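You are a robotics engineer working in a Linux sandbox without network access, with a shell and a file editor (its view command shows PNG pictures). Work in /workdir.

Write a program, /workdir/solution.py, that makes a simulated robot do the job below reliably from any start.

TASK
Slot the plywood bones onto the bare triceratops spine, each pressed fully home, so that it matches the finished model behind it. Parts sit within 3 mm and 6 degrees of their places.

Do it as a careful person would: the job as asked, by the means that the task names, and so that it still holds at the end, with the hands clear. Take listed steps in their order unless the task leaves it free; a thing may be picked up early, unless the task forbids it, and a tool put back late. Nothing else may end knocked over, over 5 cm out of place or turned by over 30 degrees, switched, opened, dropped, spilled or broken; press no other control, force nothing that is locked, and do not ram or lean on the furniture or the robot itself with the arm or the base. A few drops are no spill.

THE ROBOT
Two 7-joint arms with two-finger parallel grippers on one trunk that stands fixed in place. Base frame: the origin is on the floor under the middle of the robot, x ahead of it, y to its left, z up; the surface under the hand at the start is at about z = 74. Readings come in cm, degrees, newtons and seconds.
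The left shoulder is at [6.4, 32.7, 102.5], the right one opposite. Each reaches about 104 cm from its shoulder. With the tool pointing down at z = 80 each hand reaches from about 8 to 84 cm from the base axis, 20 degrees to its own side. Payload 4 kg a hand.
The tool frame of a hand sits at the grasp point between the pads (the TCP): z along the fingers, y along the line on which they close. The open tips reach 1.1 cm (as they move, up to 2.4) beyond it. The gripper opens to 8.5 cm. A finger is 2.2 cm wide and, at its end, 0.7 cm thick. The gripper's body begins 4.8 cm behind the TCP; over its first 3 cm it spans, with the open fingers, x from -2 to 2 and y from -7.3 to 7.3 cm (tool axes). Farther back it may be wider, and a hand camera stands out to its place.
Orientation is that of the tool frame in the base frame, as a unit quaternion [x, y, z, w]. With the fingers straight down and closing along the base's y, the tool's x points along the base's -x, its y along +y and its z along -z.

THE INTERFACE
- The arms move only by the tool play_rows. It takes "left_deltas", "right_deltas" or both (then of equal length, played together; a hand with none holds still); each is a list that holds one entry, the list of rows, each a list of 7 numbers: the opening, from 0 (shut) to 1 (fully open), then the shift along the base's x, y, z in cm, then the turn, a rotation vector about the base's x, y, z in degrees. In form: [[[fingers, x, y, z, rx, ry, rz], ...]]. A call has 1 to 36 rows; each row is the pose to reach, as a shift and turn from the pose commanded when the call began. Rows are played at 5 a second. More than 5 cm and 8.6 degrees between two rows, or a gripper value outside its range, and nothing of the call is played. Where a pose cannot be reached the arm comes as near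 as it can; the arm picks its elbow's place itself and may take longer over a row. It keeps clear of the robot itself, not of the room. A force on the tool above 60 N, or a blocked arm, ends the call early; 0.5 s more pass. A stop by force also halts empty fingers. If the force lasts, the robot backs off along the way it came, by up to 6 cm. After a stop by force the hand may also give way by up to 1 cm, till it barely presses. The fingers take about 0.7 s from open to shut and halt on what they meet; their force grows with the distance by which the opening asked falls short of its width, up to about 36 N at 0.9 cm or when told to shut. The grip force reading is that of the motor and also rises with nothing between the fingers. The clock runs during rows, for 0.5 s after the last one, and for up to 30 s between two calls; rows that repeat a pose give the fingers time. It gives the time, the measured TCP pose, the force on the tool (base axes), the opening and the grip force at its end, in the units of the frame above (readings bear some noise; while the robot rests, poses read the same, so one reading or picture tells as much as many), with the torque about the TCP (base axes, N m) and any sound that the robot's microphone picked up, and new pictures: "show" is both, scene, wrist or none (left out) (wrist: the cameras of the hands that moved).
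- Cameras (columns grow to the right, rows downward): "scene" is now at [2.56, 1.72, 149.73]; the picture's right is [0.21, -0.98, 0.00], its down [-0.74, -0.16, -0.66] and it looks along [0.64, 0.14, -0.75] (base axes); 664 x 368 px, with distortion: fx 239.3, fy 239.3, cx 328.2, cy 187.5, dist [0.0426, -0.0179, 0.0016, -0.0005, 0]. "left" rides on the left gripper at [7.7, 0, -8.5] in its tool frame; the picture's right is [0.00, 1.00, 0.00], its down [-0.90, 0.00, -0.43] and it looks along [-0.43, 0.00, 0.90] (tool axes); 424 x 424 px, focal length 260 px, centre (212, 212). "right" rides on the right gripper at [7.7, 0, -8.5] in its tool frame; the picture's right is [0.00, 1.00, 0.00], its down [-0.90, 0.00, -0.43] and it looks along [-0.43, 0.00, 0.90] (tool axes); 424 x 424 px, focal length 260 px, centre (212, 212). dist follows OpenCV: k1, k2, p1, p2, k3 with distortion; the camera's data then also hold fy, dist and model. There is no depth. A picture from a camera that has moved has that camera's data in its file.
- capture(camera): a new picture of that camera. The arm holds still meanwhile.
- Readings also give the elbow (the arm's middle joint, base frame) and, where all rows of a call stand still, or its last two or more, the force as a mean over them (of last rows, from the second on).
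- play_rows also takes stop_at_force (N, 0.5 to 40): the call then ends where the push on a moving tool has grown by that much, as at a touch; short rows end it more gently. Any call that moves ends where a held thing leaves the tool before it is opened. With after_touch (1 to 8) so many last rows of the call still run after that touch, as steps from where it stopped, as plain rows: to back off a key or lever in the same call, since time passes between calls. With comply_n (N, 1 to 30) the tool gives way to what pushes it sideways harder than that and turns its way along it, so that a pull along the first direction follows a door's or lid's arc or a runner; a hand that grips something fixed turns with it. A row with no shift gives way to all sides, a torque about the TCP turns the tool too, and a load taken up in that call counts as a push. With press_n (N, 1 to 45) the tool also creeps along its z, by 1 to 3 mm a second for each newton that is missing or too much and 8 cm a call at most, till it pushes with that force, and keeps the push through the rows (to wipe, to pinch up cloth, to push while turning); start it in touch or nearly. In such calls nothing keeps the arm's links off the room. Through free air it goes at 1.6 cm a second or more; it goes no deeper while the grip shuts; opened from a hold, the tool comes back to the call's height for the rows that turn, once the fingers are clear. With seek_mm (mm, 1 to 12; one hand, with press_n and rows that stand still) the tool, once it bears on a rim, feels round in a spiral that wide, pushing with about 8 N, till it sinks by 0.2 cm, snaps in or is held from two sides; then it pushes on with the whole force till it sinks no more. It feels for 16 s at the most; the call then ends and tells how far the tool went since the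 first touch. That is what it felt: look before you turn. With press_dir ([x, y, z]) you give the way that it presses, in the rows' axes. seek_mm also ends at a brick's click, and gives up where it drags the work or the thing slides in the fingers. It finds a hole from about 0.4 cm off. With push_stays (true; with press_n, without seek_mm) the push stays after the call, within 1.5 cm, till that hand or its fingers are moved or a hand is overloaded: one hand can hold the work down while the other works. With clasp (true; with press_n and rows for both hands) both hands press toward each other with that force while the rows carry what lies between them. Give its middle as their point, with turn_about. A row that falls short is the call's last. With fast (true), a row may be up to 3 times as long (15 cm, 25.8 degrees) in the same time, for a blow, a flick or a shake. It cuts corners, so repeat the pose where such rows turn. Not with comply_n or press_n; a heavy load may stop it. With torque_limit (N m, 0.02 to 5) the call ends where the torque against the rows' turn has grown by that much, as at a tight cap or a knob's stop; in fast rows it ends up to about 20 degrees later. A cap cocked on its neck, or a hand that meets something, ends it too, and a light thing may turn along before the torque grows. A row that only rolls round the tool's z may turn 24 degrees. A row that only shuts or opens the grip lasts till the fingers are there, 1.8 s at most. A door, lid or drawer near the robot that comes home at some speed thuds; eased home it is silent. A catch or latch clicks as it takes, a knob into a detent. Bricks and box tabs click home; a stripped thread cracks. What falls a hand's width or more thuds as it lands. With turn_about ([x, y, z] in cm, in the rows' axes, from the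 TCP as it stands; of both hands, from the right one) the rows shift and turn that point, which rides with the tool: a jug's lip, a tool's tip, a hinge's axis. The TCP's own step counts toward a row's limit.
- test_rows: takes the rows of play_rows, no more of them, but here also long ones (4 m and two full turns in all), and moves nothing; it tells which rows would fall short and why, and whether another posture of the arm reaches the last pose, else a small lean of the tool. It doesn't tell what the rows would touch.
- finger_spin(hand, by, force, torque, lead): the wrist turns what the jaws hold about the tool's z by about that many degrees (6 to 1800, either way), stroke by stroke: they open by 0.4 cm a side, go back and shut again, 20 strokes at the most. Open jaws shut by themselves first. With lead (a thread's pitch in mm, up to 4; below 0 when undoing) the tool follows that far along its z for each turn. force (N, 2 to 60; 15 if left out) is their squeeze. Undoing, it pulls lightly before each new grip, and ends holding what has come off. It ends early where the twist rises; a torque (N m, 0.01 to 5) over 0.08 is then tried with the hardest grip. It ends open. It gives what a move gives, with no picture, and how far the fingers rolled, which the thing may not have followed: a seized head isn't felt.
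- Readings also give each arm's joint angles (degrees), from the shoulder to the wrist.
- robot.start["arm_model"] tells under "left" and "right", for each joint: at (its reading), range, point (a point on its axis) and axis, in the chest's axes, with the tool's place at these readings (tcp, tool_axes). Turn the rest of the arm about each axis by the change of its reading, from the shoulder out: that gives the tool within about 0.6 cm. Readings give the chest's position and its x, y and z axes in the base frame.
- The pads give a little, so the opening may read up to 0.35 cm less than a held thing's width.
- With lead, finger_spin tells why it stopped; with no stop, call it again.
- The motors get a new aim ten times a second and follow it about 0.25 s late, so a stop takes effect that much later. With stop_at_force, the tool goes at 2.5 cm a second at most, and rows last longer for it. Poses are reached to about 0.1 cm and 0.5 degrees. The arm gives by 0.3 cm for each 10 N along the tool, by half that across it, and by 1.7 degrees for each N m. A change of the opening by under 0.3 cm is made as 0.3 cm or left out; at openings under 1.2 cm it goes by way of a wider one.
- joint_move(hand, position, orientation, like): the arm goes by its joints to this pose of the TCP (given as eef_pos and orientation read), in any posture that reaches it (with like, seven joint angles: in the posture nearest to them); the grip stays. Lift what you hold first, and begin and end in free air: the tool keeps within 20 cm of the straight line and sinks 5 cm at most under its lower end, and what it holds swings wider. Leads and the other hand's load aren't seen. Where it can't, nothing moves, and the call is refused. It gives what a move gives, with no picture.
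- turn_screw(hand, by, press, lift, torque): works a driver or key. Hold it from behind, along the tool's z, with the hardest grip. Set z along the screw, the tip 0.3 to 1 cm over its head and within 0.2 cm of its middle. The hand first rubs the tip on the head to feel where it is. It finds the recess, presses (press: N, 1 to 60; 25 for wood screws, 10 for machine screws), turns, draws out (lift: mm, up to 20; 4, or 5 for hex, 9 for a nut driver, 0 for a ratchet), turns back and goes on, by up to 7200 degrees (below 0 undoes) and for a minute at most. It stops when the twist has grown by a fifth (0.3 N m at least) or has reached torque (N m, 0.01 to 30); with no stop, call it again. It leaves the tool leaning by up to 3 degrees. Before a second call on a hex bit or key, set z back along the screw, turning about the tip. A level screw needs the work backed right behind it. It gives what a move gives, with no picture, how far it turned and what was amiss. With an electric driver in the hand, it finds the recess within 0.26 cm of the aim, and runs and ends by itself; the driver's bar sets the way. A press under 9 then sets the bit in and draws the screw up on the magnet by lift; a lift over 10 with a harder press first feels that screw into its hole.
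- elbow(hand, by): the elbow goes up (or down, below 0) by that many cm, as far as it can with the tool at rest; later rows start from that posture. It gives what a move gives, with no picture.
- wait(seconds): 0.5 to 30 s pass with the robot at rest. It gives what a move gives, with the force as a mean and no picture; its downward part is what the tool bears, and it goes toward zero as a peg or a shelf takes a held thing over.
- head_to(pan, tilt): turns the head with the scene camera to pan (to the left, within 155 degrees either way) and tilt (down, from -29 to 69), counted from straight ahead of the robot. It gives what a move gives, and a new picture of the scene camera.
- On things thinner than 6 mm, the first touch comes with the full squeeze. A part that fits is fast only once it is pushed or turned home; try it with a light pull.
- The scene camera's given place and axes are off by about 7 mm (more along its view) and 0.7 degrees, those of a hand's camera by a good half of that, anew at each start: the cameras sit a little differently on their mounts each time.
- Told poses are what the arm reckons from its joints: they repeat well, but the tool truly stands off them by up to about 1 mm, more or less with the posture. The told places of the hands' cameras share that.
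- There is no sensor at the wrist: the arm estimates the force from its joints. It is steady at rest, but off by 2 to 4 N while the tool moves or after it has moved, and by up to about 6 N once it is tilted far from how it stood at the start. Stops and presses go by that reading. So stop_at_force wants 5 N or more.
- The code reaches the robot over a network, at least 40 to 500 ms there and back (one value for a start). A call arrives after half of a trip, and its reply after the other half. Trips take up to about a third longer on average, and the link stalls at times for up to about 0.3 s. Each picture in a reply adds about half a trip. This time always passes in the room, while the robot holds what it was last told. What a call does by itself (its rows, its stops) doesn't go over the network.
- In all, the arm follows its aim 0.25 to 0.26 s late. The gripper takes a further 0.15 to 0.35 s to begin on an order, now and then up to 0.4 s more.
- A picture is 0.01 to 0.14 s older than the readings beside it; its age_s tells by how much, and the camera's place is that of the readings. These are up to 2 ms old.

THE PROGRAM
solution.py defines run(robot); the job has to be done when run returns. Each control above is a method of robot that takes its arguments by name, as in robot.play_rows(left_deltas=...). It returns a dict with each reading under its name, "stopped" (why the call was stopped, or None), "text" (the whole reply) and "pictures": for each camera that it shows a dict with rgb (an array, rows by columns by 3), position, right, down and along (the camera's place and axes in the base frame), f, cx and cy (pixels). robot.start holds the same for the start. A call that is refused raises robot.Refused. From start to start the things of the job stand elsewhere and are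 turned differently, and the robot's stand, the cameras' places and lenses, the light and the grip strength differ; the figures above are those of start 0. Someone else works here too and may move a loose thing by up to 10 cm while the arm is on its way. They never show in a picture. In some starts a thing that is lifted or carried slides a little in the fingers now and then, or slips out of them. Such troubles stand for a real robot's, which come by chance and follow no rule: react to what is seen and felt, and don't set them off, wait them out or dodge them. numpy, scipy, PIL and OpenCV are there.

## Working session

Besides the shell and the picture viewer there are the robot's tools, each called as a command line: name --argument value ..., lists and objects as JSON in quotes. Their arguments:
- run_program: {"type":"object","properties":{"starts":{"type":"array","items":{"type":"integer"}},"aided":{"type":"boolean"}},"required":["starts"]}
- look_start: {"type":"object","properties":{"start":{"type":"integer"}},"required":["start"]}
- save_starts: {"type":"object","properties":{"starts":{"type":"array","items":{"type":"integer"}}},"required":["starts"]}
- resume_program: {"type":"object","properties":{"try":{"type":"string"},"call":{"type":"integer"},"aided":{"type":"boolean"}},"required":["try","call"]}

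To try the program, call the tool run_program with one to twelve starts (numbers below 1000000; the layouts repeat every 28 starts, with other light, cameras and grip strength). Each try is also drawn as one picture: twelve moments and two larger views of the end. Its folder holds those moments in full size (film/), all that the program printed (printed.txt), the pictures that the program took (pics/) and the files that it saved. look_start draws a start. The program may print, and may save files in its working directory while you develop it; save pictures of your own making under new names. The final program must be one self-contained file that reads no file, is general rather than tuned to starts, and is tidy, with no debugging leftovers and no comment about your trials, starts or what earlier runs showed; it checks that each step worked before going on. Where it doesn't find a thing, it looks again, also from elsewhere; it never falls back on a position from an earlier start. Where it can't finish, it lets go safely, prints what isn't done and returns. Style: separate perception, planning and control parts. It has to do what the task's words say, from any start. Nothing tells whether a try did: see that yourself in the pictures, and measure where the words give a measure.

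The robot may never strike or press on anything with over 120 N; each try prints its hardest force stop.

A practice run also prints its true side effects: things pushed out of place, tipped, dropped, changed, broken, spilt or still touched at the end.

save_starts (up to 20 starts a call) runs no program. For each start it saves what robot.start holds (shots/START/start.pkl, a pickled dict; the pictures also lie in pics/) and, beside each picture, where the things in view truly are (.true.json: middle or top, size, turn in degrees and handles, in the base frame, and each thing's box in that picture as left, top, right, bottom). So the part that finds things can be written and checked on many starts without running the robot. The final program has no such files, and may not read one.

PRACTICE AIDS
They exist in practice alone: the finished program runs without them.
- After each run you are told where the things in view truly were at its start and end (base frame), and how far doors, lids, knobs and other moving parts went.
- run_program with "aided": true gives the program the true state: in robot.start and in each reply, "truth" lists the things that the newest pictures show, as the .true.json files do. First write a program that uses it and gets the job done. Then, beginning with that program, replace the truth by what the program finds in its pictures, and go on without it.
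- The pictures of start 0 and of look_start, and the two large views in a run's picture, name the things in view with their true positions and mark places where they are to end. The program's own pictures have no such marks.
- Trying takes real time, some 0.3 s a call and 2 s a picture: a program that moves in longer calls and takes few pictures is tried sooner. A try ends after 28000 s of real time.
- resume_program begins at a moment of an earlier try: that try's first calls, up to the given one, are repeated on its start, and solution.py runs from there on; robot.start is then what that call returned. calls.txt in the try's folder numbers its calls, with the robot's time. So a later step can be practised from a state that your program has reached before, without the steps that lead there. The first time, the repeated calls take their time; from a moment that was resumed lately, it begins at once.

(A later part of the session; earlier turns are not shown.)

```bash
cd /workdir && cat src/25_hand.py src/40_planning.py
```

```text
# ======================================================================================
# The hand's shape
# ======================================================================================

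FULL_GAP = 8.5
CAMERA_PLACE = np.array([7.68, 0, -8.45])
CAMERA_AXES = turn((0, -25.47, 0)) @ turn((0, 0, 90))
CAMERA = pose(CAMERA_PLACE, CAMERA_AXES)


def tip_reach(gap):
    """How far the fingertips stand out beyond the TCP."""
    return np.sqrt(5.715 ** 2 - (gap / 2 - 0.49) ** 2) - 3.27


class HandShape:
    """The gripper at some opening, as prisms along the tool's x."""

    def __init__(self, gap):
        pad, tip = gap / 2, tip_reach(gap)
        knuckle = np.interp(gap, (0, FULL_GAP), (6.1, 6.9)), np.interp(gap, (0, FULL_GAP), (-6.3, -8.9))

        def box(y0, y1, z0, z1):
            return [(y0, z0), (y1, z0), (y1, z1), (y0, z1)]

        finger = [(1.1, box(pad, pad + 0.7, tip - 3.8, tip)),
                  (1.0, box(pad + 0.1, pad + 1.3, tip - 4.4, tip - 0.6)),
                  (1.4, [(pad + 0.1, tip - 5.2), (pad + 3.1, tip - 5.8), (pad + 2.9, tip - 4.5), (pad + 0.1, tip - 3.8)]),
                  (1.4, [(pad + 1.5, tip - 5.6), (knuckle[0] - 1.2, knuckle[1] - 1.2), knuckle, (pad + 3.0, tip - 4.6)]),
                  (1.9, [(0.6, -8.0), (2.0, -8.0), (pad + 1.5, tip - 5.3), (pad + 0.1, tip - 5.3)])]
        prisms = [(-w, w, [(side * y, z) for y, z in corners][::side]) for w, corners in finger for side in (1, -1)]
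        prisms += [(-2.0, 2.0, box(-knuckle[0], knuckle[0], -9.5, knuckle[1])), (-2.0, 2.0, box(-3.2, 3.2, -9, -5.7))]
        self.seen_by_own_camera = len(prisms)
        prisms += [(-3.8, 3.8, box(-4.3, 4.3, -14, -7.8)), (-4.6, 4.6, box(-4.6, 4.6, -31, -14)),
                   (-5.4, 10.2, box(-2.3, 2.3, -12.2, -7.4)), (0, 8.2, box(-5, 5, -17.5, -12.5))]
        self.corners = np.array([[(x, y, z) for x in (x0, x1) for y, z in profile] for x0, x1, profile in prisms])
        profiles = self.corners[:, :4]
        sides = np.cross(np.roll(profiles, -1, 1) - profiles, (1, 0, 0))
        ends = np.broadcast_to([(-1.0, 0, 0), (1.0, 0, 0)], (len(prisms), 2, 3))
        self.normals = np.concatenate([sides / np.linalg.norm(sides, axis=2, keepdims=True), ends], 1)
        self.offsets = (self.normals * self.corners[:, [0, 1, 2, 3, 0, 4]]).sum(2)

    def cloud(self):
        """Points along the edges."""
        pairs = [pair for i in range(4) for pair in ((i, (i + 1) % 4), (i + 4, (i + 1) % 4 + 4), (i, i + 4))]
        return np.vstack([np.linspace(a, b, int(np.linalg.norm(b - a) / (0.5 - 0.08 * min(a[2], b[2], 0))) + 2)
                          for corners in self.corners for a, b in corners[pairs]])

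    def clearance(self, tool, points):
        """The least distance from the hand at this pose to the points."""
        local = transform(inverse(tool), points).reshape(-1, 3)
        local = local[(local[:, 2] < 6) & (np.abs(local[:, 1]) < 11) & (np.abs(local[:, 0] - 2.5) < 11)]
        if not len(local):
            return 3.0
        beyond = (local @ self.normals.reshape(-1, 3).T).reshape(len(local), -1, 6) - self.offsets
        return min(beyond.max(2).min(), 3.0)

    def lowest(self, tool):
        return transform(tool, self.corners)[..., 2].min()


def hand_shape(gap):
    return HAND_SHAPES(round(max(float(gap), PLY), 1))


HAND_SHAPES = functools.cache(HandShape)
# ======================================================================================
# Planning: postures, paths, viewpoints and grasps
# ======================================================================================

POINTING_DOWN = np.diag([1.0, -1.0, -1.0])
CEILING = TABLE_HEIGHT + 17.5
PICK_GAP, RELEASE_GAP = 2.0, 1.5
LOW_HOVER = JOINT_OVERLAP + 0.5
PARK_POSTURE = (-33, 5, 0, 100, 0, 75, 0)
ARM_CLEARANCE = 2.0
MOST_SLIDE = 4.2
AWKWARD, IMPOSSIBLE = 3.2, 30


def tool_axes(yaw, lean=(0, 0, 0)):
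    return turn(lean) @ turn(UP * yaw) @ POINTING_DOWN


def yaw_and_lean(tool):
    along = tool[:3, 2]
    axis = np.cross(-UP, along)
    lean = unit(axis) * np.degrees(np.arctan2(np.linalg.norm(axis), -along[2]))
    return bearing(turn(-lean) @ tool[:3, 0]), lean


def signed_angle(a, b, axis):
    return np.degrees(np.arctan2(np.cross(a, b) @ axis, a @ b))


class ArmModel:
    """An arm with its elbow up, for judging which tool poses suit it."""

    def __init__(self, start, hand):
        model = start["arm_model"][hand]
        points = np.array(model["point"] + [model["tcp"]], float)
        self.upper, self.fore, self.hand = np.linalg.norm(np.diff(points[[1, 3, 5, 7]], axis=0), axis=1)
        self.shoulder = np.array(start["chest position"]) + (*points[0, :2], points[1, 2])
        self.reach = self.upper + self.fore - 0.6
        outward = np.copysign(PARK_POSTURE[0], self.shoulder[1])
        self.park = pose(self.shoulder + turn(UP * outward) @ (35, 0, 2.5), tool_axes(outward))

    def wrist(self, tool):
        return tool[:3, 3] - self.hand * tool[:3, 2]

    def stretch(self, tool):
        return np.linalg.norm(self.wrist(tool) - self.shoulder)

    def heading(self, point):
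        return bearing(point - self.shoulder)

    def elbow(self, tool):
        line = self.wrist(tool) - self.shoulder
        span = min(np.linalg.norm(line), self.reach)
        along, line = (span ** 2 + self.upper ** 2 - self.fore ** 2) / (2 * span), unit(line)
        return self.shoulder + along * line + np.sqrt(max(self.upper ** 2 - along ** 2, 0)) * unit(UP - line[2] * line)

    def wrist_angles(self, tool):
        """The forearm's twist, the wrist's bend and the hand's roll."""
        wrist = self.wrist(tool)
        forearm = unit(wrist - self.elbow(tool))
        hinge = unit(np.cross(forearm, tool[:3, 2]))
        return (signed_angle(unit(np.cross(UP, wrist - self.shoulder)), hinge, forearm),
                signed_angle(forearm, tool[:3, 2], hinge), signed_angle(-hinge, tool[:3, 1], tool[:3, 2]))

    def strain(self, tool):
        """0 for an easy pose, more toward the arm's limits, and infinite beyond them."""
        stretch = self.stretch(tool)
        if not 31 < stretch <= self.reach or np.linalg.norm(self.wrist(tool)[:2]) < 29:
            return np.inf
        twist, bend, roll = np.abs(self.wrist_angles(tool))
        if twist > 100 or not 12 < bend < 112 or roll > 152:
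            return np.inf
        excess = [(stretch - self.reach + 4) / 4, (38 - stretch) / 7, (twist - 60) / 40, (30 - bend) / 18,
                  (bend - 100) / 12, (roll - 95) / 57]
        return float(np.sum(np.maximum(excess, 0) ** 2))

    def eased(self, tool, pivot, slack=0.0):
        """The pose, leaned about a pivot as little as brings it within reach."""
        axis = unit(np.cross(self.wrist(tool) - pivot, self.shoulder - self.wrist(tool)))
        for angle in np.arange(0, 45, 0.5):
            leaned = turned_about(tool, axis * angle, pivot)
            if self.stretch(leaned) <= self.reach - slack:
                break
        return leaned

    def spheres(self, tool):
        """The arm and hand as centres and radii."""
        elbow, wrist = self.elbow(tool), self.wrist(tool)
        hand = transform(tool, [(0, 0, -24), (0, 0, -17), (5, 0, -15), (0, 0, -9), (7.5, 0, -10), (0, 3.5, -5),
                                (0, -3.5, -5), (0, 0, 0)])
        centres = np.vstack([np.linspace(self.shoulder, elbow, 7), np.linspace(elbow, wrist, 6), hand])
        return centres, np.r_[[6.5] * 7, [5.5] * 6, 5, 5, 5, 6, 3.5, 3.5, 3.5, 4]


def sphere_gap(first, second):
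    distances = np.linalg.norm(first[0][:, None] - second[0], axis=2)
    return (distances - first[1][:, None] - second[1]).min()


def cloud(bodies):
    return np.vstack([transform(body.pose, body.plate.cloud) for body in bodies] + [np.zeros((0, 3))])


def line_path(model, start, goal, pivot):
    """Closely spaced poses from start to goal, turning the way that the wrist can.

    pivot is a point of the tool; the tool leans about it where the arm would not reach.
    """
    (yaw, lean), (last_yaw, last_lean) = yaw_and_lean(start), yaw_and_lean(goal)
    first, last = transform(start, pivot), transform(goal, pivot)
    slack = min(model.reach - max(model.stretch(start), model.stretch(goal)), 1.0)
    spacing, options = np.clip(np.linalg.norm(last - first) / 12, 0.25, 0.74), []
    for swing in wrapped(last_yaw - yaw) * np.ones(2) - (0, np.copysign(360, wrapped(last_yaw - yaw))):
        count = int(max(np.linalg.norm(last - first) / spacing, np.hypot(swing, np.linalg.norm(last_lean - lean)) / 1.8)) + 1
        path = []
        for share in np.arange(1, count + 1) / count:
            point = first + share * (last - first)
            axes = tool_axes(yaw + share * swing, lean + share * (last_lean - lean))
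            path.append(model.eased(pose(point - axes @ pivot, axes), point, min(slack, 1.0) - 0.01))
        rolls = np.unwrap([model.wrist_angles(tool)[2] for tool in [start] + path[::-5][::-1]], period=360)
        options.append((np.abs(rolls).max(), path))
        if options[0][0] < 165:
            break
    return min(options, key=by_first)[1]


def thinned(start, path, stride):
    """As few of the poses as leave no step longer than the stride or wider than a row allows."""
    kept = [start]
    for tool, following in zip(path, path[1:] + [None]):
        if following is None or np.any(np.array(separation(kept[-1], following)) > (stride, 7.5)):
            kept.append(tool)
    return kept[1:]


def load_points(world, arm):
    """The corners of what a hand holds, in the tool's frame; the fingertips if it is empty."""
    return np.vstack([UP * tip_reach(PLY)] + [transform(piece.link.pose, piece.plate.points) for piece in world.on(arm)])


def raised(world, arm, tool, ceiling=CEILING):
    """The pose straight above this one at which the hand and its load clear everything."""
    load = load_points(world, arm)
    lowest = min(arm.shape.lowest(tool), transform(tool, load)[:, 2].min())
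    tool = shifted(tool, UP * max(ceiling - lowest, 0))
    return arm.model.eased(tool, transform(tool, far_end(load)))


def far_end(load):
    return load[load[:, 2] > load[:, 2].max() - 1].mean(0)


def route(world, arm, start, goal):
    """Paths up from the start, across, and down to the goal or to the ceiling over it."""
    pivot, shape = far_end(load_points(world, arm)), arm.shape
    tall = cloud(world.model.fixed if world.model.found else [])
    for ceiling in CEILING + np.array([0, 5, 10]):
        stops = [start, raised(world, arm, start, ceiling), raised(world, arm, goal, ceiling), raised(world, arm, goal)]
        legs = [line_path(arm.model, a, b, pivot) for a, b in zip(stops, stops[1:]) if max(separation(a, b)) > 0.02]
        if all(shape.clearance(tool, tall) > 2 for tool in sum(legs, [])[::3]):
            break
    return legs


def descent(world, arm, goal):
    """Paths to the point over a goal at the tool's present height, and straight down from there."""
    pivot = far_end(load_points(world, arm))
    above = shifted(goal, UP * (transform(arm.aim, pivot) - transform(goal, pivot))[2])
    above = arm.model.eased(above, transform(above, pivot))
    return [line_path(arm.model, a, b, pivot) for a, b in ((arm.aim, above), (above, goal))]


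def arm_gap(model, legs, spheres):
    """How near an arm comes to the other's spheres along these paths."""
    return min([sphere_gap(model.spheres(tool), spheres) for tool in sum(legs, [])[::-2]], default=np.inf)


def vantage(world, arm, target, distances, preference, obstacles=()):
    """The best viewpoint that an arm can get to and away from, or None.

    obstacles are the other arm's spheres as it stands, and as it is going to stand.
    """
    things = cloud([body for body in world.bodies() if body not in world.on(arm)])
    model, shape = arm.model, arm.shape
    free = (tool for tool in viewpoints(model, target, distances, preference, arm.aim)
            if shape.lowest(tool) >= CEILING and shape.clearance(tool, things) > 2.5
            and all(arm_gap(model, [[tool]], spheres) > ARM_CLEARANCE + 1.5 for spheres in obstacles))
    for tool in itertools.islice(free, 25):
        there_and_back = route(world, arm, arm.aim, tool) + route(world, arm, tool, model.park)
        if all(arm_gap(model, there_and_back, spheres) > ARM_CLEARANCE for spheres in obstacles[:1]):
            return tool
    return None


def viewpoints(model, target, distances, preference, near):
    """Tool poses whose camera looks at the target, the best and nearest first.

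    preference(direction, tool) rates a direction of view; less is better.
    """
    leans = [np.zeros(3)] + [angle * turn(UP * side)[0] for angle in (12, 24, 34, 44) for side in range(0, 360, 30)]
    rated = []
    for yaw, lean in itertools.product(range(0, 360, 15), leans):
        axes = tool_axes(yaw, lean)
        direction = axes @ CAMERA_AXES[:, 2]
        for rank, distance in enumerate(distances):
            tool = pose(target - distance * direction - axes @ CAMERA_PLACE, axes)
            cost = preference(direction, tool)
            if cost < np.inf:
                way = np.linalg.norm(tool[:3, 3] - near[:3, 3]) / 150 + np.linalg.norm(axes - near[:3, :3]) / 8
                rated.append((cost + model.strain(tool) + 0.3 * rank + np.linalg.norm(lean) / 200 + way, tool))
    return [tool for cost, tool in sorted(rated, key=by_first) if cost < np.inf]


def facing(normal, elevation):
    """Prefers views of a face with that normal from about that many degrees above."""
    def preference(direction, _):
        squareness, steepness = abs(unit(direction[:2]) @ normal[:2]), np.degrees(np.arcsin(-direction[2]))
        if squareness < 0.55 or abs(steepness - elevation) > 16:
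            return np.inf
        return 5 * (1 - min(squareness, 0.92)) ** 2 + ((steepness - elevation) / 16) ** 2
    return preference


def anywhere(direction, _):
    """Prefers flat views, from any side."""
    return 3 * direction[2] ** 2


def along(wanted):
    """Prefers views in about that direction."""
    def preference(direction, _):
        return np.inf if direction @ wanted < 0.9 else 40 * (1 - direction @ wanted)
    return preference


def from_above(model, roll):
    """Prefers steep views with the hand rolled by that much."""
    def preference(direction, tool):
        return np.inf if direction[2] > -0.7 else ((model.wrist_angles(tool)[2] - roll) / 25) ** 2
    return preference


def pad_area(plate, tool):
    """How much of the plate lies between the pads, with the tool's pose given in the plate's frame."""
    local = transform(inverse(tool), plate.dots)
    beyond = local[:, 2] - tip_reach(PLY)
    return np.sum((np.abs(local[:, 0]) < 1.1) & (beyond < 0) & (beyond > -3.8)) * DOT_SPACING ** 2


def pinch(tip, tilt, camera_side):
    """The tool's pose, in a plate's frame, with the fingertips at that point of its faces."""
    axes = turn((0, tilt, 0)) @ tool_axes(90 - 90 * camera_side)
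    return pose(np.asarray(tip) - tip_reach(PLY) * axes[:, 2], axes)


@functools.cache
def face_grasps(kind, tilt, camera_side):
    """Ways to pinch a piece from above, as (weakness, tool in the piece's frame); the firmest first."""
    plate, grasps = SHAPES[kind], []
    if kind in CARRIERS:
        x, z = SLOT_ENDS[kind]
        for aside, above in itertools.product(np.arange(1.5, 3.7, 0.25), np.arange(-1.6, 1.0, 0.35)):
            tool = pinch((x - np.sign(x) * aside, 0, z + above), tilt, camera_side)
            grasps.append((pad_area(plate, tool), 0.3 * (aside - 1.5), tool))
    else:
        forward = turn((0, tilt, 0)) @ -UP
        for depth in (1.8, 1.3, 0.8) if kind == "frill" else (0.9, 0.7, 0.5, 0.3):
            tool = pinch(UP * (plate.high[2] - 0.8) + depth * forward, tilt, camera_side)
            grasps.append((pad_area(plate, tool), 0, tool))
    ample = 5.0 if kind in CARRIERS else 2.5
    rated = [(lever + 3 * max(1 - area / ample, 0) ** 2 - area / 100, tool) for area, lever, tool in grasps if area > 1.2]
    return sorted(rated, key=by_first)


def surroundings(bodies, frame):
    """Bodies as seen from a frame, in a form that can be a key."""
    return tuple((body.plate, tuple(np.round(inverse(frame) @ body.pose, 2).ravel())) for body in bodies)


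@functools.lru_cache(64)
def surrounding_cloud(around):
    return np.vstack([transform(np.reshape(frame, (4, 4)), plate.cloud) for plate, frame in around])


@functools.cache
def fitting_grasp(kind, tilt, camera_side, at_start, at_seat):
    """The firmest grasp that leaves the fingers room in both surroundings, or None."""
    for weakness, tool in face_grasps(kind, tilt, camera_side):
        if (hand_shape(RELEASE_GAP).clearance(tool, surrounding_cloud(at_seat)) > 0.22
                and hand_shape(PICK_GAP).clearance(tool, surrounding_cloud(at_start)) > 0.3):
            return weakness, tool
    return None


class Transfer:
    """A way to take a piece to its seat: which arm, and the tool in the piece's frame."""

    def __init__(self, piece, arm, grasp, seat, cost):
        self.piece, self.arm, self.grasp, self.seat, self.cost = piece, arm, grasp, seat, cost


def work_strain(model, tool, rise):
    """The strain of working at a pose and straight above it."""
    strain = model.strain(tool)
    return max(strain, model.strain(shifted(tool, UP * rise))) if strain < np.inf else strain


def has_room(world, tool, board, margin=0.8):
    """Whether a hand at work on one board keeps clear of what stands on the others or lies about."""
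    others = cloud([body for each in world.boards + [world.table] if each is not board for body in world.group(each)])
    return hand_shape(PICK_GAP).clearance(tool, others) > margin


def plan_transfer(world, arms, piece, seat):
    """The easiest way to take a piece from where it stands to its seat, or None."""
    start, spine, best = piece.pose, world.spine.link.pose, None
    at_start = surroundings([body for body in world.group(piece.carrier) if body is not piece], start)
    ends = [(end, surroundings(world.group(world.spine), spine @ end)) for end in equivalents(piece.kind, seat)]
    for tilt, side in itertools.product(sorted(range(-45, 46, 5), key=abs), (1, -1)):
        leaning = (tilt / 22) ** 2 + abs(tilt) / 60 + 0.3 * (tilt * side > 0)
        for end, at_seat in ends:
            fitting = (best is None or leaning < best.cost) and fitting_grasp(piece.kind, tilt, side, at_start, at_seat)
            for arm in arms if fitting else ():
                weakness, grasp = fitting
                pick, place = start @ grasp, spine @ end @ grasp
                cost = (leaning + weakness + work_strain(arm.model, pick, HOLDER_DEPTH + 0.4)
                        + work_strain(arm.model, place, LOW_HOVER))
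                if (cost < (best.cost if best else np.inf)
                        and has_room(world, pick, piece.carrier) and has_room(world, place, world.spine)):
                    best = Transfer(piece, arm, grasp, end, cost)
    return best


def stock(world, kind):
    return [piece for piece in world.pieces if piece.kind == kind and piece.carrier in world.holders]


def plan_step(world, arms, kind, seat):
    """The easiest transfer of any piece of that kind from a holder, or None."""
    plans = [plan_transfer(world, arms, piece, seat) for piece in stock(world, kind)]
    return min(filter(None, plans), key=lambda plan: plan.cost, default=None)


def outlook(world, arms, steps, chosen=None):
    """What the steps (or the chosen ones among them) would cost, done one after another."""
    before = [(piece, piece.carrier, piece.link.pose) for piece in world.pieces]
    costs = {}
    for index, (kind, seat) in enumerate(steps):
        plan = None
        if chosen is None or index in chosen:
            plan = plan_step(world, arms, kind, seat)
            costs[index] = plan.cost if plan else IMPOSSIBLE
        (plan.piece if plan else stock(world, kind)[0]).put(world.spine, plan.seat if plan else seat)
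    for piece, carrier, frame in before:
        piece.put(carrier, frame)
    return costs


def slide_goals(world, board):
    """Poses near a board's own place to which it can be slid without touching another."""
    others = cKDTree(cloud([body for each in world.boards if each is not board for body in each.fixed[:2]])[:, :2])
    footprint = transform(board.fixed[0].chain[1].pose, board.fixed[0].plate.cloud)
    for direction, angle in itertools.product(range(90, 271, 30), (0, -20, 20)):
        goal = shifted(board.origin @ pose(yaw=angle), MOST_SLIDE * turn(UP * direction)[:, 0])
        points = transform(goal, footprint)
        if others.query(points[:, :2])[0].min() > 3 and world.inside_table(points).min() > 3:
            yield goal


def handles(world, board):
    """Tool poses, in a board's frame, that pinch something by which it can be slid."""
    for tilt, side in itertools.product((0, -10, 10, -20, 20, -30, 30), (1, -1)):
        if board is world.spine:
            yield from (pinch((x, 0, z), tilt, side) for x, z in ((0, 10.4), (-2.8, 10.5), (-12.8, 8.6), (11.3, 8.2)))
        else:
            yield from (piece.link.pose @ tool for piece in world.on(board) for _, tool in face_grasps(piece.kind, tilt, side)[:1])


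def plan_handle(world, arms, board, goal):
    """The arm and handle with which to slide a board to that pose, or None."""
    options = [(work_strain(arm.model, board.link.pose @ handle, 2) + work_strain(arm.model, goal @ handle, 2)
                + np.linalg.norm(handle[:2, 3]) / 6 + 6 * (1 + handle[2, 2]), arm, handle)
               for handle in handles(world, board) for arm in arms]
    own = transform(inverse(board.link.pose), cloud(world.group(board)))
    for cost, arm, handle in sorted(options, key=by_first):
        if (cost < np.inf and hand_shape(PICK_GAP).clearance(handle, own) > 0.35
                and all(has_room(world, place @ handle, board) for place in (board.link.pose, goal))):
            return arm, handle
    return None


def plan_slide(world, arms, steps):
    """Where a step is out of easy reach: (board, goal, arm, handle) of a slide that helps, or None."""
    costs = outlook(world, arms, steps)
    hard = [index for index, cost in costs.items() if cost > AWKWARD]
    if not hard:
        return None

    def cost_with(board, goal, chosen=None):
        was, board.link.pose = board.link.pose, goal
        total = sum(outlook(world, arms, steps, chosen).values())
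        board.link.pose = was
        return total + separation(board.origin, goal)[1] / 40

    kinds = {steps[index][0] for index in hard}
    boards = [world.spine] + [board for board in world.holders if any(piece.kind in kinds for piece in world.on(board))]
    slides = sorted(((board, goal) for board in boards for goal in slide_goals(world, board)),
                    key=lambda slide: cost_with(*slide, hard))
    for total, board, goal in sorted(((cost_with(*slide), *slide) for slide in slides[:5]), key=by_first):
        handle = total < sum(costs.values()) - 2 and plan_handle(world, arms, board, goal)
        if handle:
            return board, goal, *handle
    return None
```

```bash
cd /workdir && cat dev/debug.py dev/d2.py dev/cases.py dev/w1.py dev/w4.py dev/v5.py; wc runs/011_start41/trace.txt; ls runs
```

```text
# ---------------------------------------------------------------- development logging
import pickle as _pickle, time as _time, traceback as _tb
np.set_printoptions(suppress=True, linewidth=220, precision=2)
_LOG = []
_STATE = {"depth": 0, "truth": {}, "n": 0, "job": None}


def _say(*a):
    line = "  " * _STATE["depth"] + " ".join(str(x) for x in a)
    if _STATE.get("replay"):
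        print(line, flush=True)
    else:
        with open("trace.txt", "a") as f:
            f.write(line + "\n")


def _name(x):
    for k in ("hand", "kind", "name"):
        if isinstance(getattr(x, k, None), str):
            return getattr(x, k)
    if isinstance(x, np.ndarray) and x.shape == (4, 4):
        return str(x[:3, 3].round(1))
    return x if isinstance(x, (str, int, float, bool, type(None))) else ""


def _wrap(owner, name, after=None):
    get = owner.__getitem__ if isinstance(owner, dict) else lambda n: getattr(owner, n)
    try:
        f = get(name)
    except (KeyError, AttributeError):
        return

    def g(*a, **k):
        _say(">", name, *[_name(x) for x in a])
        _STATE["depth"] += 1
        t = _time.process_time()
        try:
            r = f(*a, **k)
            if after:
                after(r, *a)
            if isinstance(r, (bool, np.bool_)) or _time.process_time() - t > 3:
                _say("=", _name(r), f"cpu {_time.process_time() - t:.1f}")
            return r
        except Trouble as e:
            _say("TROUBLE", e)
            raise
        finally:
            _STATE["depth"] -= 1
    if isinstance(owner, dict):
        owner[name] = g
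    else:
        setattr(owner, name, g)


_call = Rig.call


def _logged_call(self, name, **k):
    try:
        r = _call(self, name, **k)
    except Trouble as e:
        _LOG.append((name, k, "refused " + str(e)))
        _say("REFUSED", name, e)
        raise
    _LOG.append((name, k, r))
    _STATE["n"] += 1
    for t in r.get("truth") or []:
        _STATE["truth"].setdefault(t["name"], []).append(t)
    _STATE["now"] = r.get("truth") or _STATE.get("now")
    heard = [l for l in r["text"].split("\n") if "heard" in l]
    if name in ("play_rows", "joint_move", "wait", "elbow"):
        hands = [h for h in HANDS if h + "_deltas" in k or k.get("hand") == h]
        for h in hands:
            n = len(k.get(h + "_deltas", [[]])[0])
            _say(f"#{_STATE['n']} t{r['t']:.0f} {h[0]} {n}r" + name * (n == 0), np.array(r[h + "_eef_pos"]), "F", np.array(r[h + "_contact_force"]), "gap", r[h + "_finger_gap"],
                 np.round(r[h + "_joint angles"]).astype(int).tolist(), "STOP " + str(r["stopped"]) if r["stopped"] else "", *heard)
    else:
        _say(f"#{_STATE['n']} {name}", k if name != "test_rows" else r["text"], *heard)
    return r


Rig.call = _logged_call
_best_fit = best_fit


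def best_fit(scenes, freedom, guesses, rate, reaches=WIDE_STEPS):
    ratings = []

    def rated(found):
        ratings.append(rate(found))
        return ratings[-1]
    r = _best_fit(scenes, freedom, guesses, rated, reaches)
    _say("fit", np.round(ratings, 2), "slack", *[deviation(np.eye(4), v.slack.pose) for v, _ in scenes if v.slack in freedom])
    _STATE["scenes"] = scenes
    if _STATE.get("hook"):
        _STATE["hook"](scenes, ratings)
    return r


def _board(b):
    p = b.link.pose
    c = transform(p, (-0.575, 0, 0)) if b.name in ("spine", "finished model") else p[:3, 3]
    true = [t for t in _STATE.get("now") or [] if t["name"].endswith(b.name)]
    extra = ("ERR", c[:2] - true[0]["centre"][:2], round(wrapped(bearing(p[:, 0]) - true[0]["yaw"]), 1)) if true else ()
    _say(b.name, c, round(bearing(p[:, 0]), 1), *extra)


def _after_gauge(r, world, piece, own, other):
    _board(world.spine)
    job = _STATE["job"]
    _say("grip", deviation(_STATE["grip"], piece.link.pose), "mounted", *[deviation(b.seat, b.link.pose)[3:].round(1) for b in world.on(world.spine)[:2]])
    _say("piece off seat", deviation(job.home(piece) @ piece.link.pose @ pose(slot_end(piece.kind)), piece.pose @ pose(slot_end(piece.kind))))


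def _after_pick(r, job, step):
    piece = step.piece
    if piece.carrier in job.arms:
        grasp = inverse(piece.link.pose)
        _STATE["grip"] = piece.link.pose.copy()
        _say("holds", piece.kind, piece.carrier.hand, "tilt", round(np.degrees(np.arccos(-grasp[2, 2]))), "tool in piece", grasp[:3, 3], "pad", round(pad_area(piece.plate, grasp), 1))


def _true(piece):
    true = [t for t in _STATE.get("now") or [] if t["name"].endswith(piece.kind)]
    if not true:
        return "no truth"
    t = min(true, key=lambda t: np.linalg.norm(piece.middle - t["centre"]))
    return f"ERR {piece.middle - t['centre']} tilt {np.degrees(np.arccos(piece.pose[2, 2])):.0f}/{t.get('tilt')}"


def _grasp(g):
    return f"{'face' if g.width == PLY else 'edge'} w{g.width:.1f} wk{g.weakness:.1f} at {g.tool[:3, 3]} fwd {g.tool[:3, 2]}"


def _after_held(r, world, piece, views, by_faces):
    _say("in hand", deviation(_STATE["grip"], piece.link.pose), _true(piece))
    _STATE["grip"] = piece.link.pose.copy()


_G = globals()
_view_init, _locate_stray, _plan_pickup, _CASES = View.__init__, locate_stray, plan_pickup, []


def _keeping_init(self, picture, mount):
    _view_init(self, picture, mount)
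    self._picture, self._truth = picture, _STATE.get("now")


def _case(what, w, piece, **more):
    true = {}
    _CASES.append(dict(what=what, n=_STATE["n"], boards={b.name: b.link.pose.copy() for b in w.boards}, table=w.table_top, index=w.pieces.index(piece),
                       pieces=[(p.kind, getattr(p.carrier, "name", None) or p.carrier.hand, p.link.pose.copy(), p.seat) for p in w.pieces], **more))
    _pickle.dump(_CASES, open(_STATE.get("folder", ".") + "/cases.pkl", "wb"))


def locate_stray(world, piece, clues, lost_at, usual):
    r = _locate_stray(world, piece, clues, lost_at, usual)
    _case("stray", world, piece, lost_at=lost_at, usual=usual, rating=r,
          views=[dict(picture=c.view._picture, mount=c.view.chain[1].pose, mask=c.view.mask, truth=c.view._truth) for c in clues])
    return r


def plan_pickup(world, arms, piece, seat, failed):
    _case("pickup", world, piece, seat=seat, failed=list(failed))
    return _plan_pickup(world, arms, piece, seat, failed)


View.__init__ = _keeping_init
_wrap(_G, "locate", lambda r, w, b, *a: _board(b))
_wrap(_G, "survey", lambda r, w, v: [_board(b) for b in w.boards])
_wrap(_G, "calibrate", lambda r, w, m, s: (_say("mount", deviation(np.eye(4), m.pose)), [_board(b) for b in {b for _, b in s}]))
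_wrap(_G, "rib_evidence", lambda r, *a: _say({"".join(x[0] for x in k): round(v) for k, v in r.items()}))
_wrap(_G, "gauge", _after_gauge)
_wrap(_G, "gauge_seated", lambda r, w, p, v: _say("seated", deviation(p.seat, p.link.pose)))
_wrap(Job, "take", _after_pick)
_wrap(Job, "pick_up", _after_pick)
_wrap(Job, "hand_over", lambda r, job, piece, *a: _STATE.update(grip=piece.link.pose.copy()))
_wrap(_G, "gauge_held", _after_held)
_wrap(_G, "locate_stray", lambda r, w, p, *a: _say(f"stray {r:.2f}", p.middle, "normal", p.pose[:3, 1], _true(p)))
_wrap(_G, "plan_pickup", lambda r, *a: r and _say(r.arm.hand, f"cost {r.cost:.1f}", _grasp(r.grasp), "dir", r.tool[:3, 2], "in", r.entry, "out", r.leave))
_relay_plan = Relay.plan


def _logged_plan(self, arm, held, *a, **k):
    r = _relay_plan(self, arm, held, *a, **k)
    if not a:
        _say(f"relay {r[0]:.1f}", r[1] and _grasp(r[1]), *[(r[2] @ g.tool)[:3, 2] for g in (held, r[1]) if r[1]])
    return r


Relay.plan = _logged_plan
for _n in [n for n in vars(Job) if not n.startswith("_") and n not in ("take", "pick_up", "hand_over", "measure", "run", "partner", "home", "look", "travel",
                                                                    "park", "can_seat", "carrier_of", "look_at", "persist", "advance")]:
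    _wrap(Job, _n)
_wrap(Arm, "press")
_wrap(_G, "plan_slide", lambda r, *a: r and _say(r[0].name, r[1][:3, 3] - r[0].link.pose[:3, 3], deviation(r[0].link.pose, r[1])[5], r[2].hand, r[3][:3, 3]))


def print(*a, _print=print, **k):
    if not _STATE.get("replay"):
        _say("PRINT", *a)
    _print(*a, **k)


def run(robot):
    job = _STATE["job"] = Job(robot)
    _STATE["now"] = robot.start.get("truth")
    try:
        job.run()
    except Exception:
        _say(_tb.format_exc()); print(_tb.format_exc()[-300:])
    finally:
        print("done", sum(s.done for s in job.steps), "CPU", round(_time.process_time()), "calls", _STATE["n"], "t", job.rig.reading["t"])
        if not _STATE.get("replay"):
            _pickle.dump((robot.start, _LOG), open("log.pkl", "wb"))
# practice only: lets pieces go on the way, to practise getting them back
DROP_CHANCE = 0.3
_play, _take = Arm.play, Job.take


def _dropping_take(self, step):
    if "rng" not in _STATE:
        _STATE["rng"] = np.random.default_rng(int(self.rig.reading["t"] * 1000))
    rng = _STATE["rng"]
    _STATE["fuse"] = None
    _take(self, step)
    if rng.random() < DROP_CHANCE:
        _STATE["fuse"] = int(rng.choice([rng.integers(1, 9), rng.integers(1, 30)]))


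def _dropping_play(self, poses, **options):
    if self.width and _STATE.get("fuse") is not None:
        if _STATE["fuse"] < len(poses[:30]) and not options:
            cut, _STATE["fuse"] = _STATE["fuse"], None
            poses = (poses + poses[-1:] * 3)[:cut + 3]
            rows = [np.r_[0.2 * (i >= cut), t[:3, 3] - self.aim[:3, 3], turn_vector(t[:3, :3] @ self.aim[:3, :3].T)].tolist() for i, t in enumerate(poses)]
            _say("DROP")
            self.rig.call("play_rows", **{self.hand + "_deltas": [rows + rows[-1:] * 2]})
            self.aim = self.link.pose = self.tool
            return _play(self, [self.aim] * 3)
        _STATE["fuse"] = max(_STATE["fuse"] - len(poses), 0)
    return _play(self, poses, **options)


Job.take, Arm.play = _dropping_take, _dropping_play
exec(open('/workdir/dev/load.py').read())
import os
from multiprocessing import Pool
def load_cases(pattern,what):
    out=[]
    for f in sorted(glob.glob(f'/workdir/cases/{pattern}/cases.pkl')+glob.glob(f'/workdir/runs/{pattern}/cases.pkl')):
        for i,c in enumerate(pickle.load(open(f,'rb'))):
            c['run']=f.split('/')[3]; c['i']=i
            if c['what']==what: out.append(c)
    return out
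class A: pass
def world_of(c):
    w=World(); w.dress_model(('middle rib','long rib','short rib'))
    for b in w.boards: b.origin=b.link.pose=c['boards'][b.name].copy(); b.found=True
    w.table_top=c['table']; names={b.name:b for b in w.boards+[w.table,w.nowhere]}
    for p,(k,n,f,s) in zip(w.pieces,c['pieces']): p.put(names[n],f); p.seat=s
    views=[]
    for v in c.get('views',[]):
        V=View(v['picture'],Link(v['mount'])); V.mask=v['mask'].copy(); views.append(V)
    return w,w.pieces[c['index']],views
def arms_of(c):
    st=pickle.load(open(f"/workdir/runs/{c['run']}/log.pkl",'rb'))[0]; arms=[]
    for h in HANDS: a=A(); a.hand=h; a.shape=hand_shape(8.5); a.model=ArmModel(st,h); arms.append(a)
    return arms
def true_of(c,w,p):
    known=[q.middle for q in w.pieces if q is not p and q.kind==p.kind]
    ts=[t for v in c['views'] for t in v['truth'] or [] if t['name'].endswith(p.kind) and all(np.linalg.norm(k-t['centre'])>1 for k in known)]
    return ts[-1] if ts else None
exec(open('dev/cases.py').read())
c=load_cases(sys.argv[1],'stray')[int(sys.argv[2])]
w,p,views=world_of(c); T=true_of(c,w,p); true=np.array(T['centre']); print(T)
clues=[Clue(w,v,p) for v in views]
for pl in likely_places(w,clues,c['lost_at']):
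    print('place',pl)
    for s,g in stray_guesses(w,[k for k in clues if k.view.shows(pl)][-6:],p,pl): print('   ',round(s,2),transform(g,p.plate.middle)-true,g[:3,1],g[:3,2])
print(locate_stray(w,p,clues,c['lost_at'],c['usual']),p.middle-true)
ims=[]
for k in clues[-5:]:
    v=k.view.around(true,9); ims.append(cv2.resize(overlay(v,[p]),(300,300),interpolation=cv2.INTER_AREA))
ims+=[ims[0]*0]*(5-len(ims))
for k in clues[-5:]:
    u=copy.copy(k.view); u.rgb=np.dstack([(k.map+1)*127]*3); ims.append(cv2.resize(u.around(true,9).rgb.astype(np.uint8),(300,300)))
montage(ims,5)
exec(open('dev/v5.py').read().split("def one")[0])
ims=[]
for k in map(int,sys.argv[1:]):
    r,w,views,p=scene(k); p.put(w.nowhere,KNOWN.get(k,pose())); true=np.array(r['true']['centre'])
    clues=[Clue(w,v,p) for v in views]
    print(k,true,r['last'][:3,3],[v.shows(true) for v in views],list(likely_places(w,clues,r['last'][:3,3])))
    row=[cv2.resize(overlay(c.view.around(true,9),[p]),(260,260),interpolation=cv2.INTER_AREA) for c in clues]
    ims+=row+[row[0]*0]*(5-len(row)); row=[]
    for c in clues:
        u=copy.copy(c.view); u.rgb=np.dstack([(c.map+1)*127]*3); row.append(cv2.resize(u.around(true,9).rgb.astype(np.uint8),(260,260)))
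    ims+=row+[row[0]*0]*(5-len(row))
montage(ims,5)
exec(open('dev/drops.py').read())
import os
from multiprocessing import Pool
KNOWN=pickle.load(open('dev/known.pkl','rb')) if os.path.exists('dev/known.pkl') else {}
NS=eval(os.environ.get('NS','(5,)'))
def scene(k):
    r=RECS[k]; w,views=restore(r); w.table.found=True
    for j in range(k):
        if RECS[j]['run']==r['run'] and j in KNOWN: w.pieces.append(Piece(RECS[j]['kind'],w.table,KNOWN[j]))
    p=Piece(r['kind'],w.table,pose()); w.pieces.append(p)
    return r,w,views,p
def one(k):
    cv2.setNumThreads(1)
    r,w,views,p=scene(k); t=time.time(); true=np.array(r['true']['centre'])
    out=f"{k:2d} {r['kind']:13s}"
    for n in NS:
        p.put(w.nowhere,pose()); u=locate_stray(w,p,[Clue(w,v,p) for v in views[:n]],r['last'][:3,3],[w.spine.link.pose@f for kk,f in seats(('middle rib','long rib','short rib')) if kk==p.kind and not any(np.allclose(q.link.pose[:3,3],f[:3,3],atol=1) for q in w.on(w.spine))][:1]); g=p.link.pose
        out+=f" | {u:.2f} {np.linalg.norm(transform(g,p.plate.middle)-true):4.1f} {np.degrees(np.arccos(g[2,2]))-r['true']['tilt']:4.0f} {time.time()-t:2.0f}s"; t=time.time()
    near=[v.around(true,8) for v in views]; best=(0,0,g)
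    return out,best[2],[cv2.resize(overlay(v,w.bodies()+[p]),(300,300),interpolation=cv2.INTER_AREA) for v in near[:5]]
if __name__=='__main__':
    ks=list(map(int,sys.argv[1:])) or range(len(RECS)); ims=[]
    with Pool(2) as P:
        for k,(o,g,im) in zip(ks,P.imap(one,ks)):
            print(o,flush=True); ims+=im+[im[0]*0]*(5-len(im))
            if np.linalg.norm(transform(g,SHAPES[RECS[k]['kind']].middle)-RECS[k]['true']['centre'])<.6: KNOWN[k]=g
    pickle.dump(KNOWN,open('dev/known.pkl','wb'))
    montage(ims[:30],5)
 1540 16591 88202 runs/011_start41/trace.txt
002_start1
004_start9
005_start9
006_start12
007_start12
008_start12
009_start0
009_start14
009_start19
009_start24
010_start0
010_start1
010_start10
010_start13
010_start16
010_start20
010_start22
010_start23
010_start27
010_start3
010_start6
010_start9
011_start30
011_start33
011_start36
011_start38
011_start41
011_start44
```

```bash
cd /workdir && grep -n "PRINT\|DROP\|> take\|stray \|> search\|> pick_up" runs/011_start41/trace.txt | cut -c1-200 | head -90
```

```text
104:> take  hip bone
159:> take  shoulder bone
212:> take  hind leg
230:  DROP
234:PRINT hind leg: the piece slipped out of the left hand
239:> search  hind leg
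264:    > locate_stray  hind leg   
265:      stray 0.68 [65.34 -1.45 81.68] normal [ 0.94 -0.34  0.  ] ERR [ 0.04 -0.05 -0.02] tilt 0/0
269:> pick_up  hind leg
273:PRINT hind leg: it lies where the fingers cannot get at it
282:> take  hind leg
335:> take  foreleg
389:> take  foreleg
432:    DROP
448:> take  middle rib
468:PRINT middle rib: the piece slipped out of the left hand
473:> search  middle rib
498:    > locate_stray  middle rib   
499:      stray 0.68 [68.78 29.78 79.25] normal [-0.95  0.3   0.  ] ERR [ 0.08 -0.12  0.05] tilt 0/0
503:> pick_up  middle rib
554:> take  long rib
625:PRINT long rib: it does not go into its slot
685:PRINT long rib: it does not go into its slot
745:PRINT long rib: it does not go into its slot
807:> take  short rib
837:PRINT short rib: it met something on its way down
857:PRINT short rib: it met something on its way down
876:PRINT short rib: it met something on its way down
895:PRINT short rib: it met something on its way down
914:PRINT short rib: it met something on its way down
934:PRINT short rib: it met something on its way down
954:PRINT short rib: it met something on its way down
973:PRINT short rib: it met something on its way down
993:PRINT short rib: it met something on its way down
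1010:> take  frill
1063:> pick_up  hind leg
1067:PRINT hind leg: it lies where the fingers cannot get at it
1076:> search  short rib
1090:    > locate_stray  short rib   
1091:      stray 0.68 [44.3  18.64 76.72] normal [ 0.35  0.94 -0.01] ERR [ 0.1  -0.06  0.02] tilt 0/0
1093:> pick_up  short rib
1123:PRINT short rib: it met something on its way down
1142:PRINT short rib: it met something on its way down
1161:PRINT short rib: it met something on its way down
1180:PRINT short rib: it met something on its way down
1199:PRINT short rib: it met something on its way down
1219:PRINT short rib: it met something on its way down
1238:PRINT short rib: it met something on its way down
1258:PRINT short rib: it met something on its way down
1277:PRINT short rib: it met something on its way down
1294:> pick_up  hind leg
1298:PRINT hind leg: it lies where the fingers cannot get at it
1307:> search  short rib
1321:    > locate_stray  short rib   
1322:      stray 0.67 [46.16 18.13 76.73] normal [-0.78  0.62  0.01] ERR [ 0.06 -0.07  0.03] tilt 0/0
1324:> pick_up  short rib
1354:PRINT short rib: it met something on its way down
1374:PRINT short rib: it met something on its way down
1394:PRINT short rib: it met something on its way down
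1414:PRINT short rib: it met something on its way down
1434:PRINT short rib: it met something on its way down
1495:PRINT short rib: it does not go into its slot
1539:PRINT Not done: a hind leg is not on the spine.
1540:PRINT done 9 CPU 284 calls 555 t 1512.5
```

```bash
cd /workdir && sed -n 1,140p src/30_perception.py
```

```text
# ======================================================================================
# Perception: draw the kit as it is believed to stand and compare that with pictures
# ======================================================================================

FINE = 3
FACES = 5
TOP_FACE, FLAT_FACE = 2, 4
WIDE_STEPS = (12, 9, 6, 4, 3, 2, 2)
NARROW_STEPS = (4, 3, 2, 2)
# Each colour as (log red/green, log blue/green), counted from the colour of the table.
TINTS = {"grey": (0, 0), "wood": (0.23, -0.35), "rim": (0.35, -0.45), "brown": (0.4, -0.45), "pale": (0.04, -0.19),
         "yellow": (0.22, -1.0), "orange": (0.5, -0.72), "green": (-0.38, -0.6), "blue": (-0.52, 0.44)}


def camera_pose(picture):
    axes = np.array([picture["right"], picture["down"], picture["along"]]).T
    return pose(picture["position"], Rotation.from_matrix(axes).as_matrix())


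class View:
    """A picture, the camera that took it, and a mask of the pixels that count.

    The camera's pose is the told one, then the error of its mount, then this view's own error.
    """

    def __init__(self, picture, mount):
        self.focal = float(picture["f"])
        self.centre = np.array([picture["cx"], picture["cy"]]) - 0.5
        rgb = np.asarray(picture["rgb"])
        if picture.get("dist") is not None:
            lens = np.array([[self.focal, 0, self.centre[0]], [0, picture.get("fy", self.focal), self.centre[1]],
                             [0, 0, 1]])
            plain = lens.copy()
            plain[1, 1] = self.focal
            rgb = cv2.undistort(rgb, lens, np.asarray(picture["dist"], float), None, plain)
        self.rgb = rgb.astype(np.float32)
        self.slack = Link()
        self.chain = [Link(camera_pose(picture)), mount, self.slack]
        self.mask = np.zeros(rgb.shape[:2], np.uint8)
        self.mask[4:-4, 4:-4] = 1

    @property
    def pose(self):
        return composed(self.chain)

    def project(self, points):
        seen = transform(inverse(self.pose), points)
        return seen[..., :2] / np.maximum(seen[..., 2:], 1e-3) * self.focal + self.centre

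    def sample(self, image, points):
        at = self.project(points).clip(-1e4, 1e4).astype(np.float32)
        return cv2.remap(image, at[..., 0], at[..., 1], cv2.INTER_LINEAR)

    def shows(self, point):
        at = self.project(point)
        return bool(np.all((at > 15) & (at < np.array(self.mask.shape[::-1]) - 15))
                    and self.around(point, 3).mask.mean() > 0.3)

    def hide(self, solids, margin):
        """Masks convex solids, each given by its corners."""
        covered = np.zeros_like(self.mask)
        for corners in solids:
            if transform(inverse(self.pose), corners)[:, 2].min() > 0.5:
                cv2.fillConvexPoly(covered, cv2.convexHull(self.project(corners).astype(np.int32)), 1)
        self.mask[cv2.dilate(covered, np.ones((2 * margin + 1,) * 2, np.uint8)) > 0] = 0

    def around(self, point, radius):
        """The part of the view that shows a ball."""
        part, middle = copy.copy(self), self.project(point)
        reach = radius * self.focal / np.linalg.norm(point - self.pose[:3, 3]) + 12
        size = np.array(self.mask.shape[::-1])
        (x0, y0), (x1, y1) = np.clip(middle - reach, 0, size - 20).astype(int), np.clip(middle + reach, 20, size).astype(int)
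        part.rgb, part.centre = self.rgb[y0:y1, x0:x1].copy(), self.centre - (x0, y0)
        part.mask = np.pad(self.mask[y0 + 4:y1 - 4, x0 + 4:x1 - 4], 4)
        return part

    def shade(self):
        """Each pixel as (log red/green, log blue/green, log brightness), counted from the table's."""
        logs = np.log(cv2.GaussianBlur(self.rgb, (0, 0), 0.8) + 3)
        shade = np.dstack([logs[..., [0, 2]] - logs[..., [1]], logs[..., 1]])
        area = np.stack(np.broadcast_arrays(np.arange(38.0, 88)[:, None], np.arange(-50.0, 50), TABLE_HEIGHT), -1)
        table = self.sample(shade, area)[self.sample(self.mask.astype(np.float32), area) > 0.99]
        if len(table) < 30:
            table = shade.reshape(-1, 3)
        warmth = table[:, 0] - table[:, 1]
        return shade - np.median(table[warmth <= np.quantile(warmth, 0.5)], 0)

    def likeness(self, colour):
        """How much each pixel looks like that colour: 1 or -1, and 0 where masked."""
        aim, tint = np.array(TINTS[colour], np.float32), self.shade[..., :2]
        strength = np.clip(tint @ aim / max(aim @ aim, 1e-6), 0.65, 1.4)
        miss = np.linalg.norm(tint - strength[..., None] * aim, axis=2) / (0.09 + 0.09 * np.linalg.norm(aim))
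        alike = 1 / (1 + miss ** 4)
        if colour == "pale":
            alike *= np.clip(self.shade[..., 2] / 0.2 + 0.5, 0, 1)
        return ((2 * alike - 1) * self.mask).astype(np.float32)


def render(view, bodies):
    """Which face of which body shows at each fine pixel (0 for none), and 1 / its depth."""
    size = np.array(view.rgb.shape[1::-1]) * FINE
    nearness, labels = np.zeros(size[::-1], np.float32), np.zeros(size[::-1], np.uint8)
    focal, centre, to_camera = view.focal * FINE, (view.centre + 0.5) * FINE - 0.5, inverse(view.pose)
    for index, body in enumerate(bodies):
        plate, frame = body.plate, to_camera @ body.pose
        points = transform(frame, plate.points)
        if points[:, 2].min() < 1:
            continue
        pixels = points[:, :2] / points[:, 2:] * focal + centre
        low = np.maximum(np.floor(pixels.min(0)), 0).astype(int)
        high = np.minimum(np.ceil(pixels.max(0)) + 1, size).astype(int)
        if (high <= low).any():
            continue
        count, normals = len(plate.quads), plate.normals @ frame[:3, :3].T
        offsets = (normals * points[plate.anchors]).sum(1)
        faces = np.full((high - low)[::-1], count + 2, np.uint8)
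        corners = np.round((pixels - low) * 16).astype(np.int32)
        for face in np.argsort(-np.linalg.norm(points[plate.quads].mean(1), axis=1)):
            if offsets[face] < 0:
                cv2.fillConvexPoly(faces, corners[plate.quads[face]], int(face), 8, 4)
        for side in (0, 1):
            if offsets[count + side] < 0:
                cv2.fillPoly(faces, [corners[side * count:(side + 1) * count]], count + side, 8, 4)

        def per_face(values, dtype=np.float32):
            return cv2.LUT(faces, np.resize(np.append(values, 0), 256).astype(dtype))

        planes, near = normals / np.minimum(offsets, -1e-3)[:, None], 1 / points[:, 2]
        x, y = (((np.arange(low[i], high[i]) - centre[i]) / focal).astype(np.float32) for i in (0, 1))
        here = np.clip(per_face(planes[:, 0]) * x + per_face(planes[:, 1]) * y[:, None] + per_face(planes[:, 2]),
                       per_face(np.r_[near[plate.quads].min(1), [near.min()] * 2]),
                       per_face(np.r_[near[plate.quads].max(1), [near.max()] * 2]))
        kinds = np.r_[np.arange(count) * (plate.colour == "wood"), FLAT_FACE, FLAT_FACE]
        window = np.s_[low[1]:high[1], low[0]:high[0]]
        in_front = here > nearness[window]
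        np.copyto(nearness[window], here, where=in_front)
        np.copyto(labels[window], per_face(kinds + 1 + FACES * index, np.uint8), where=in_front)
    return labels, nearness
```

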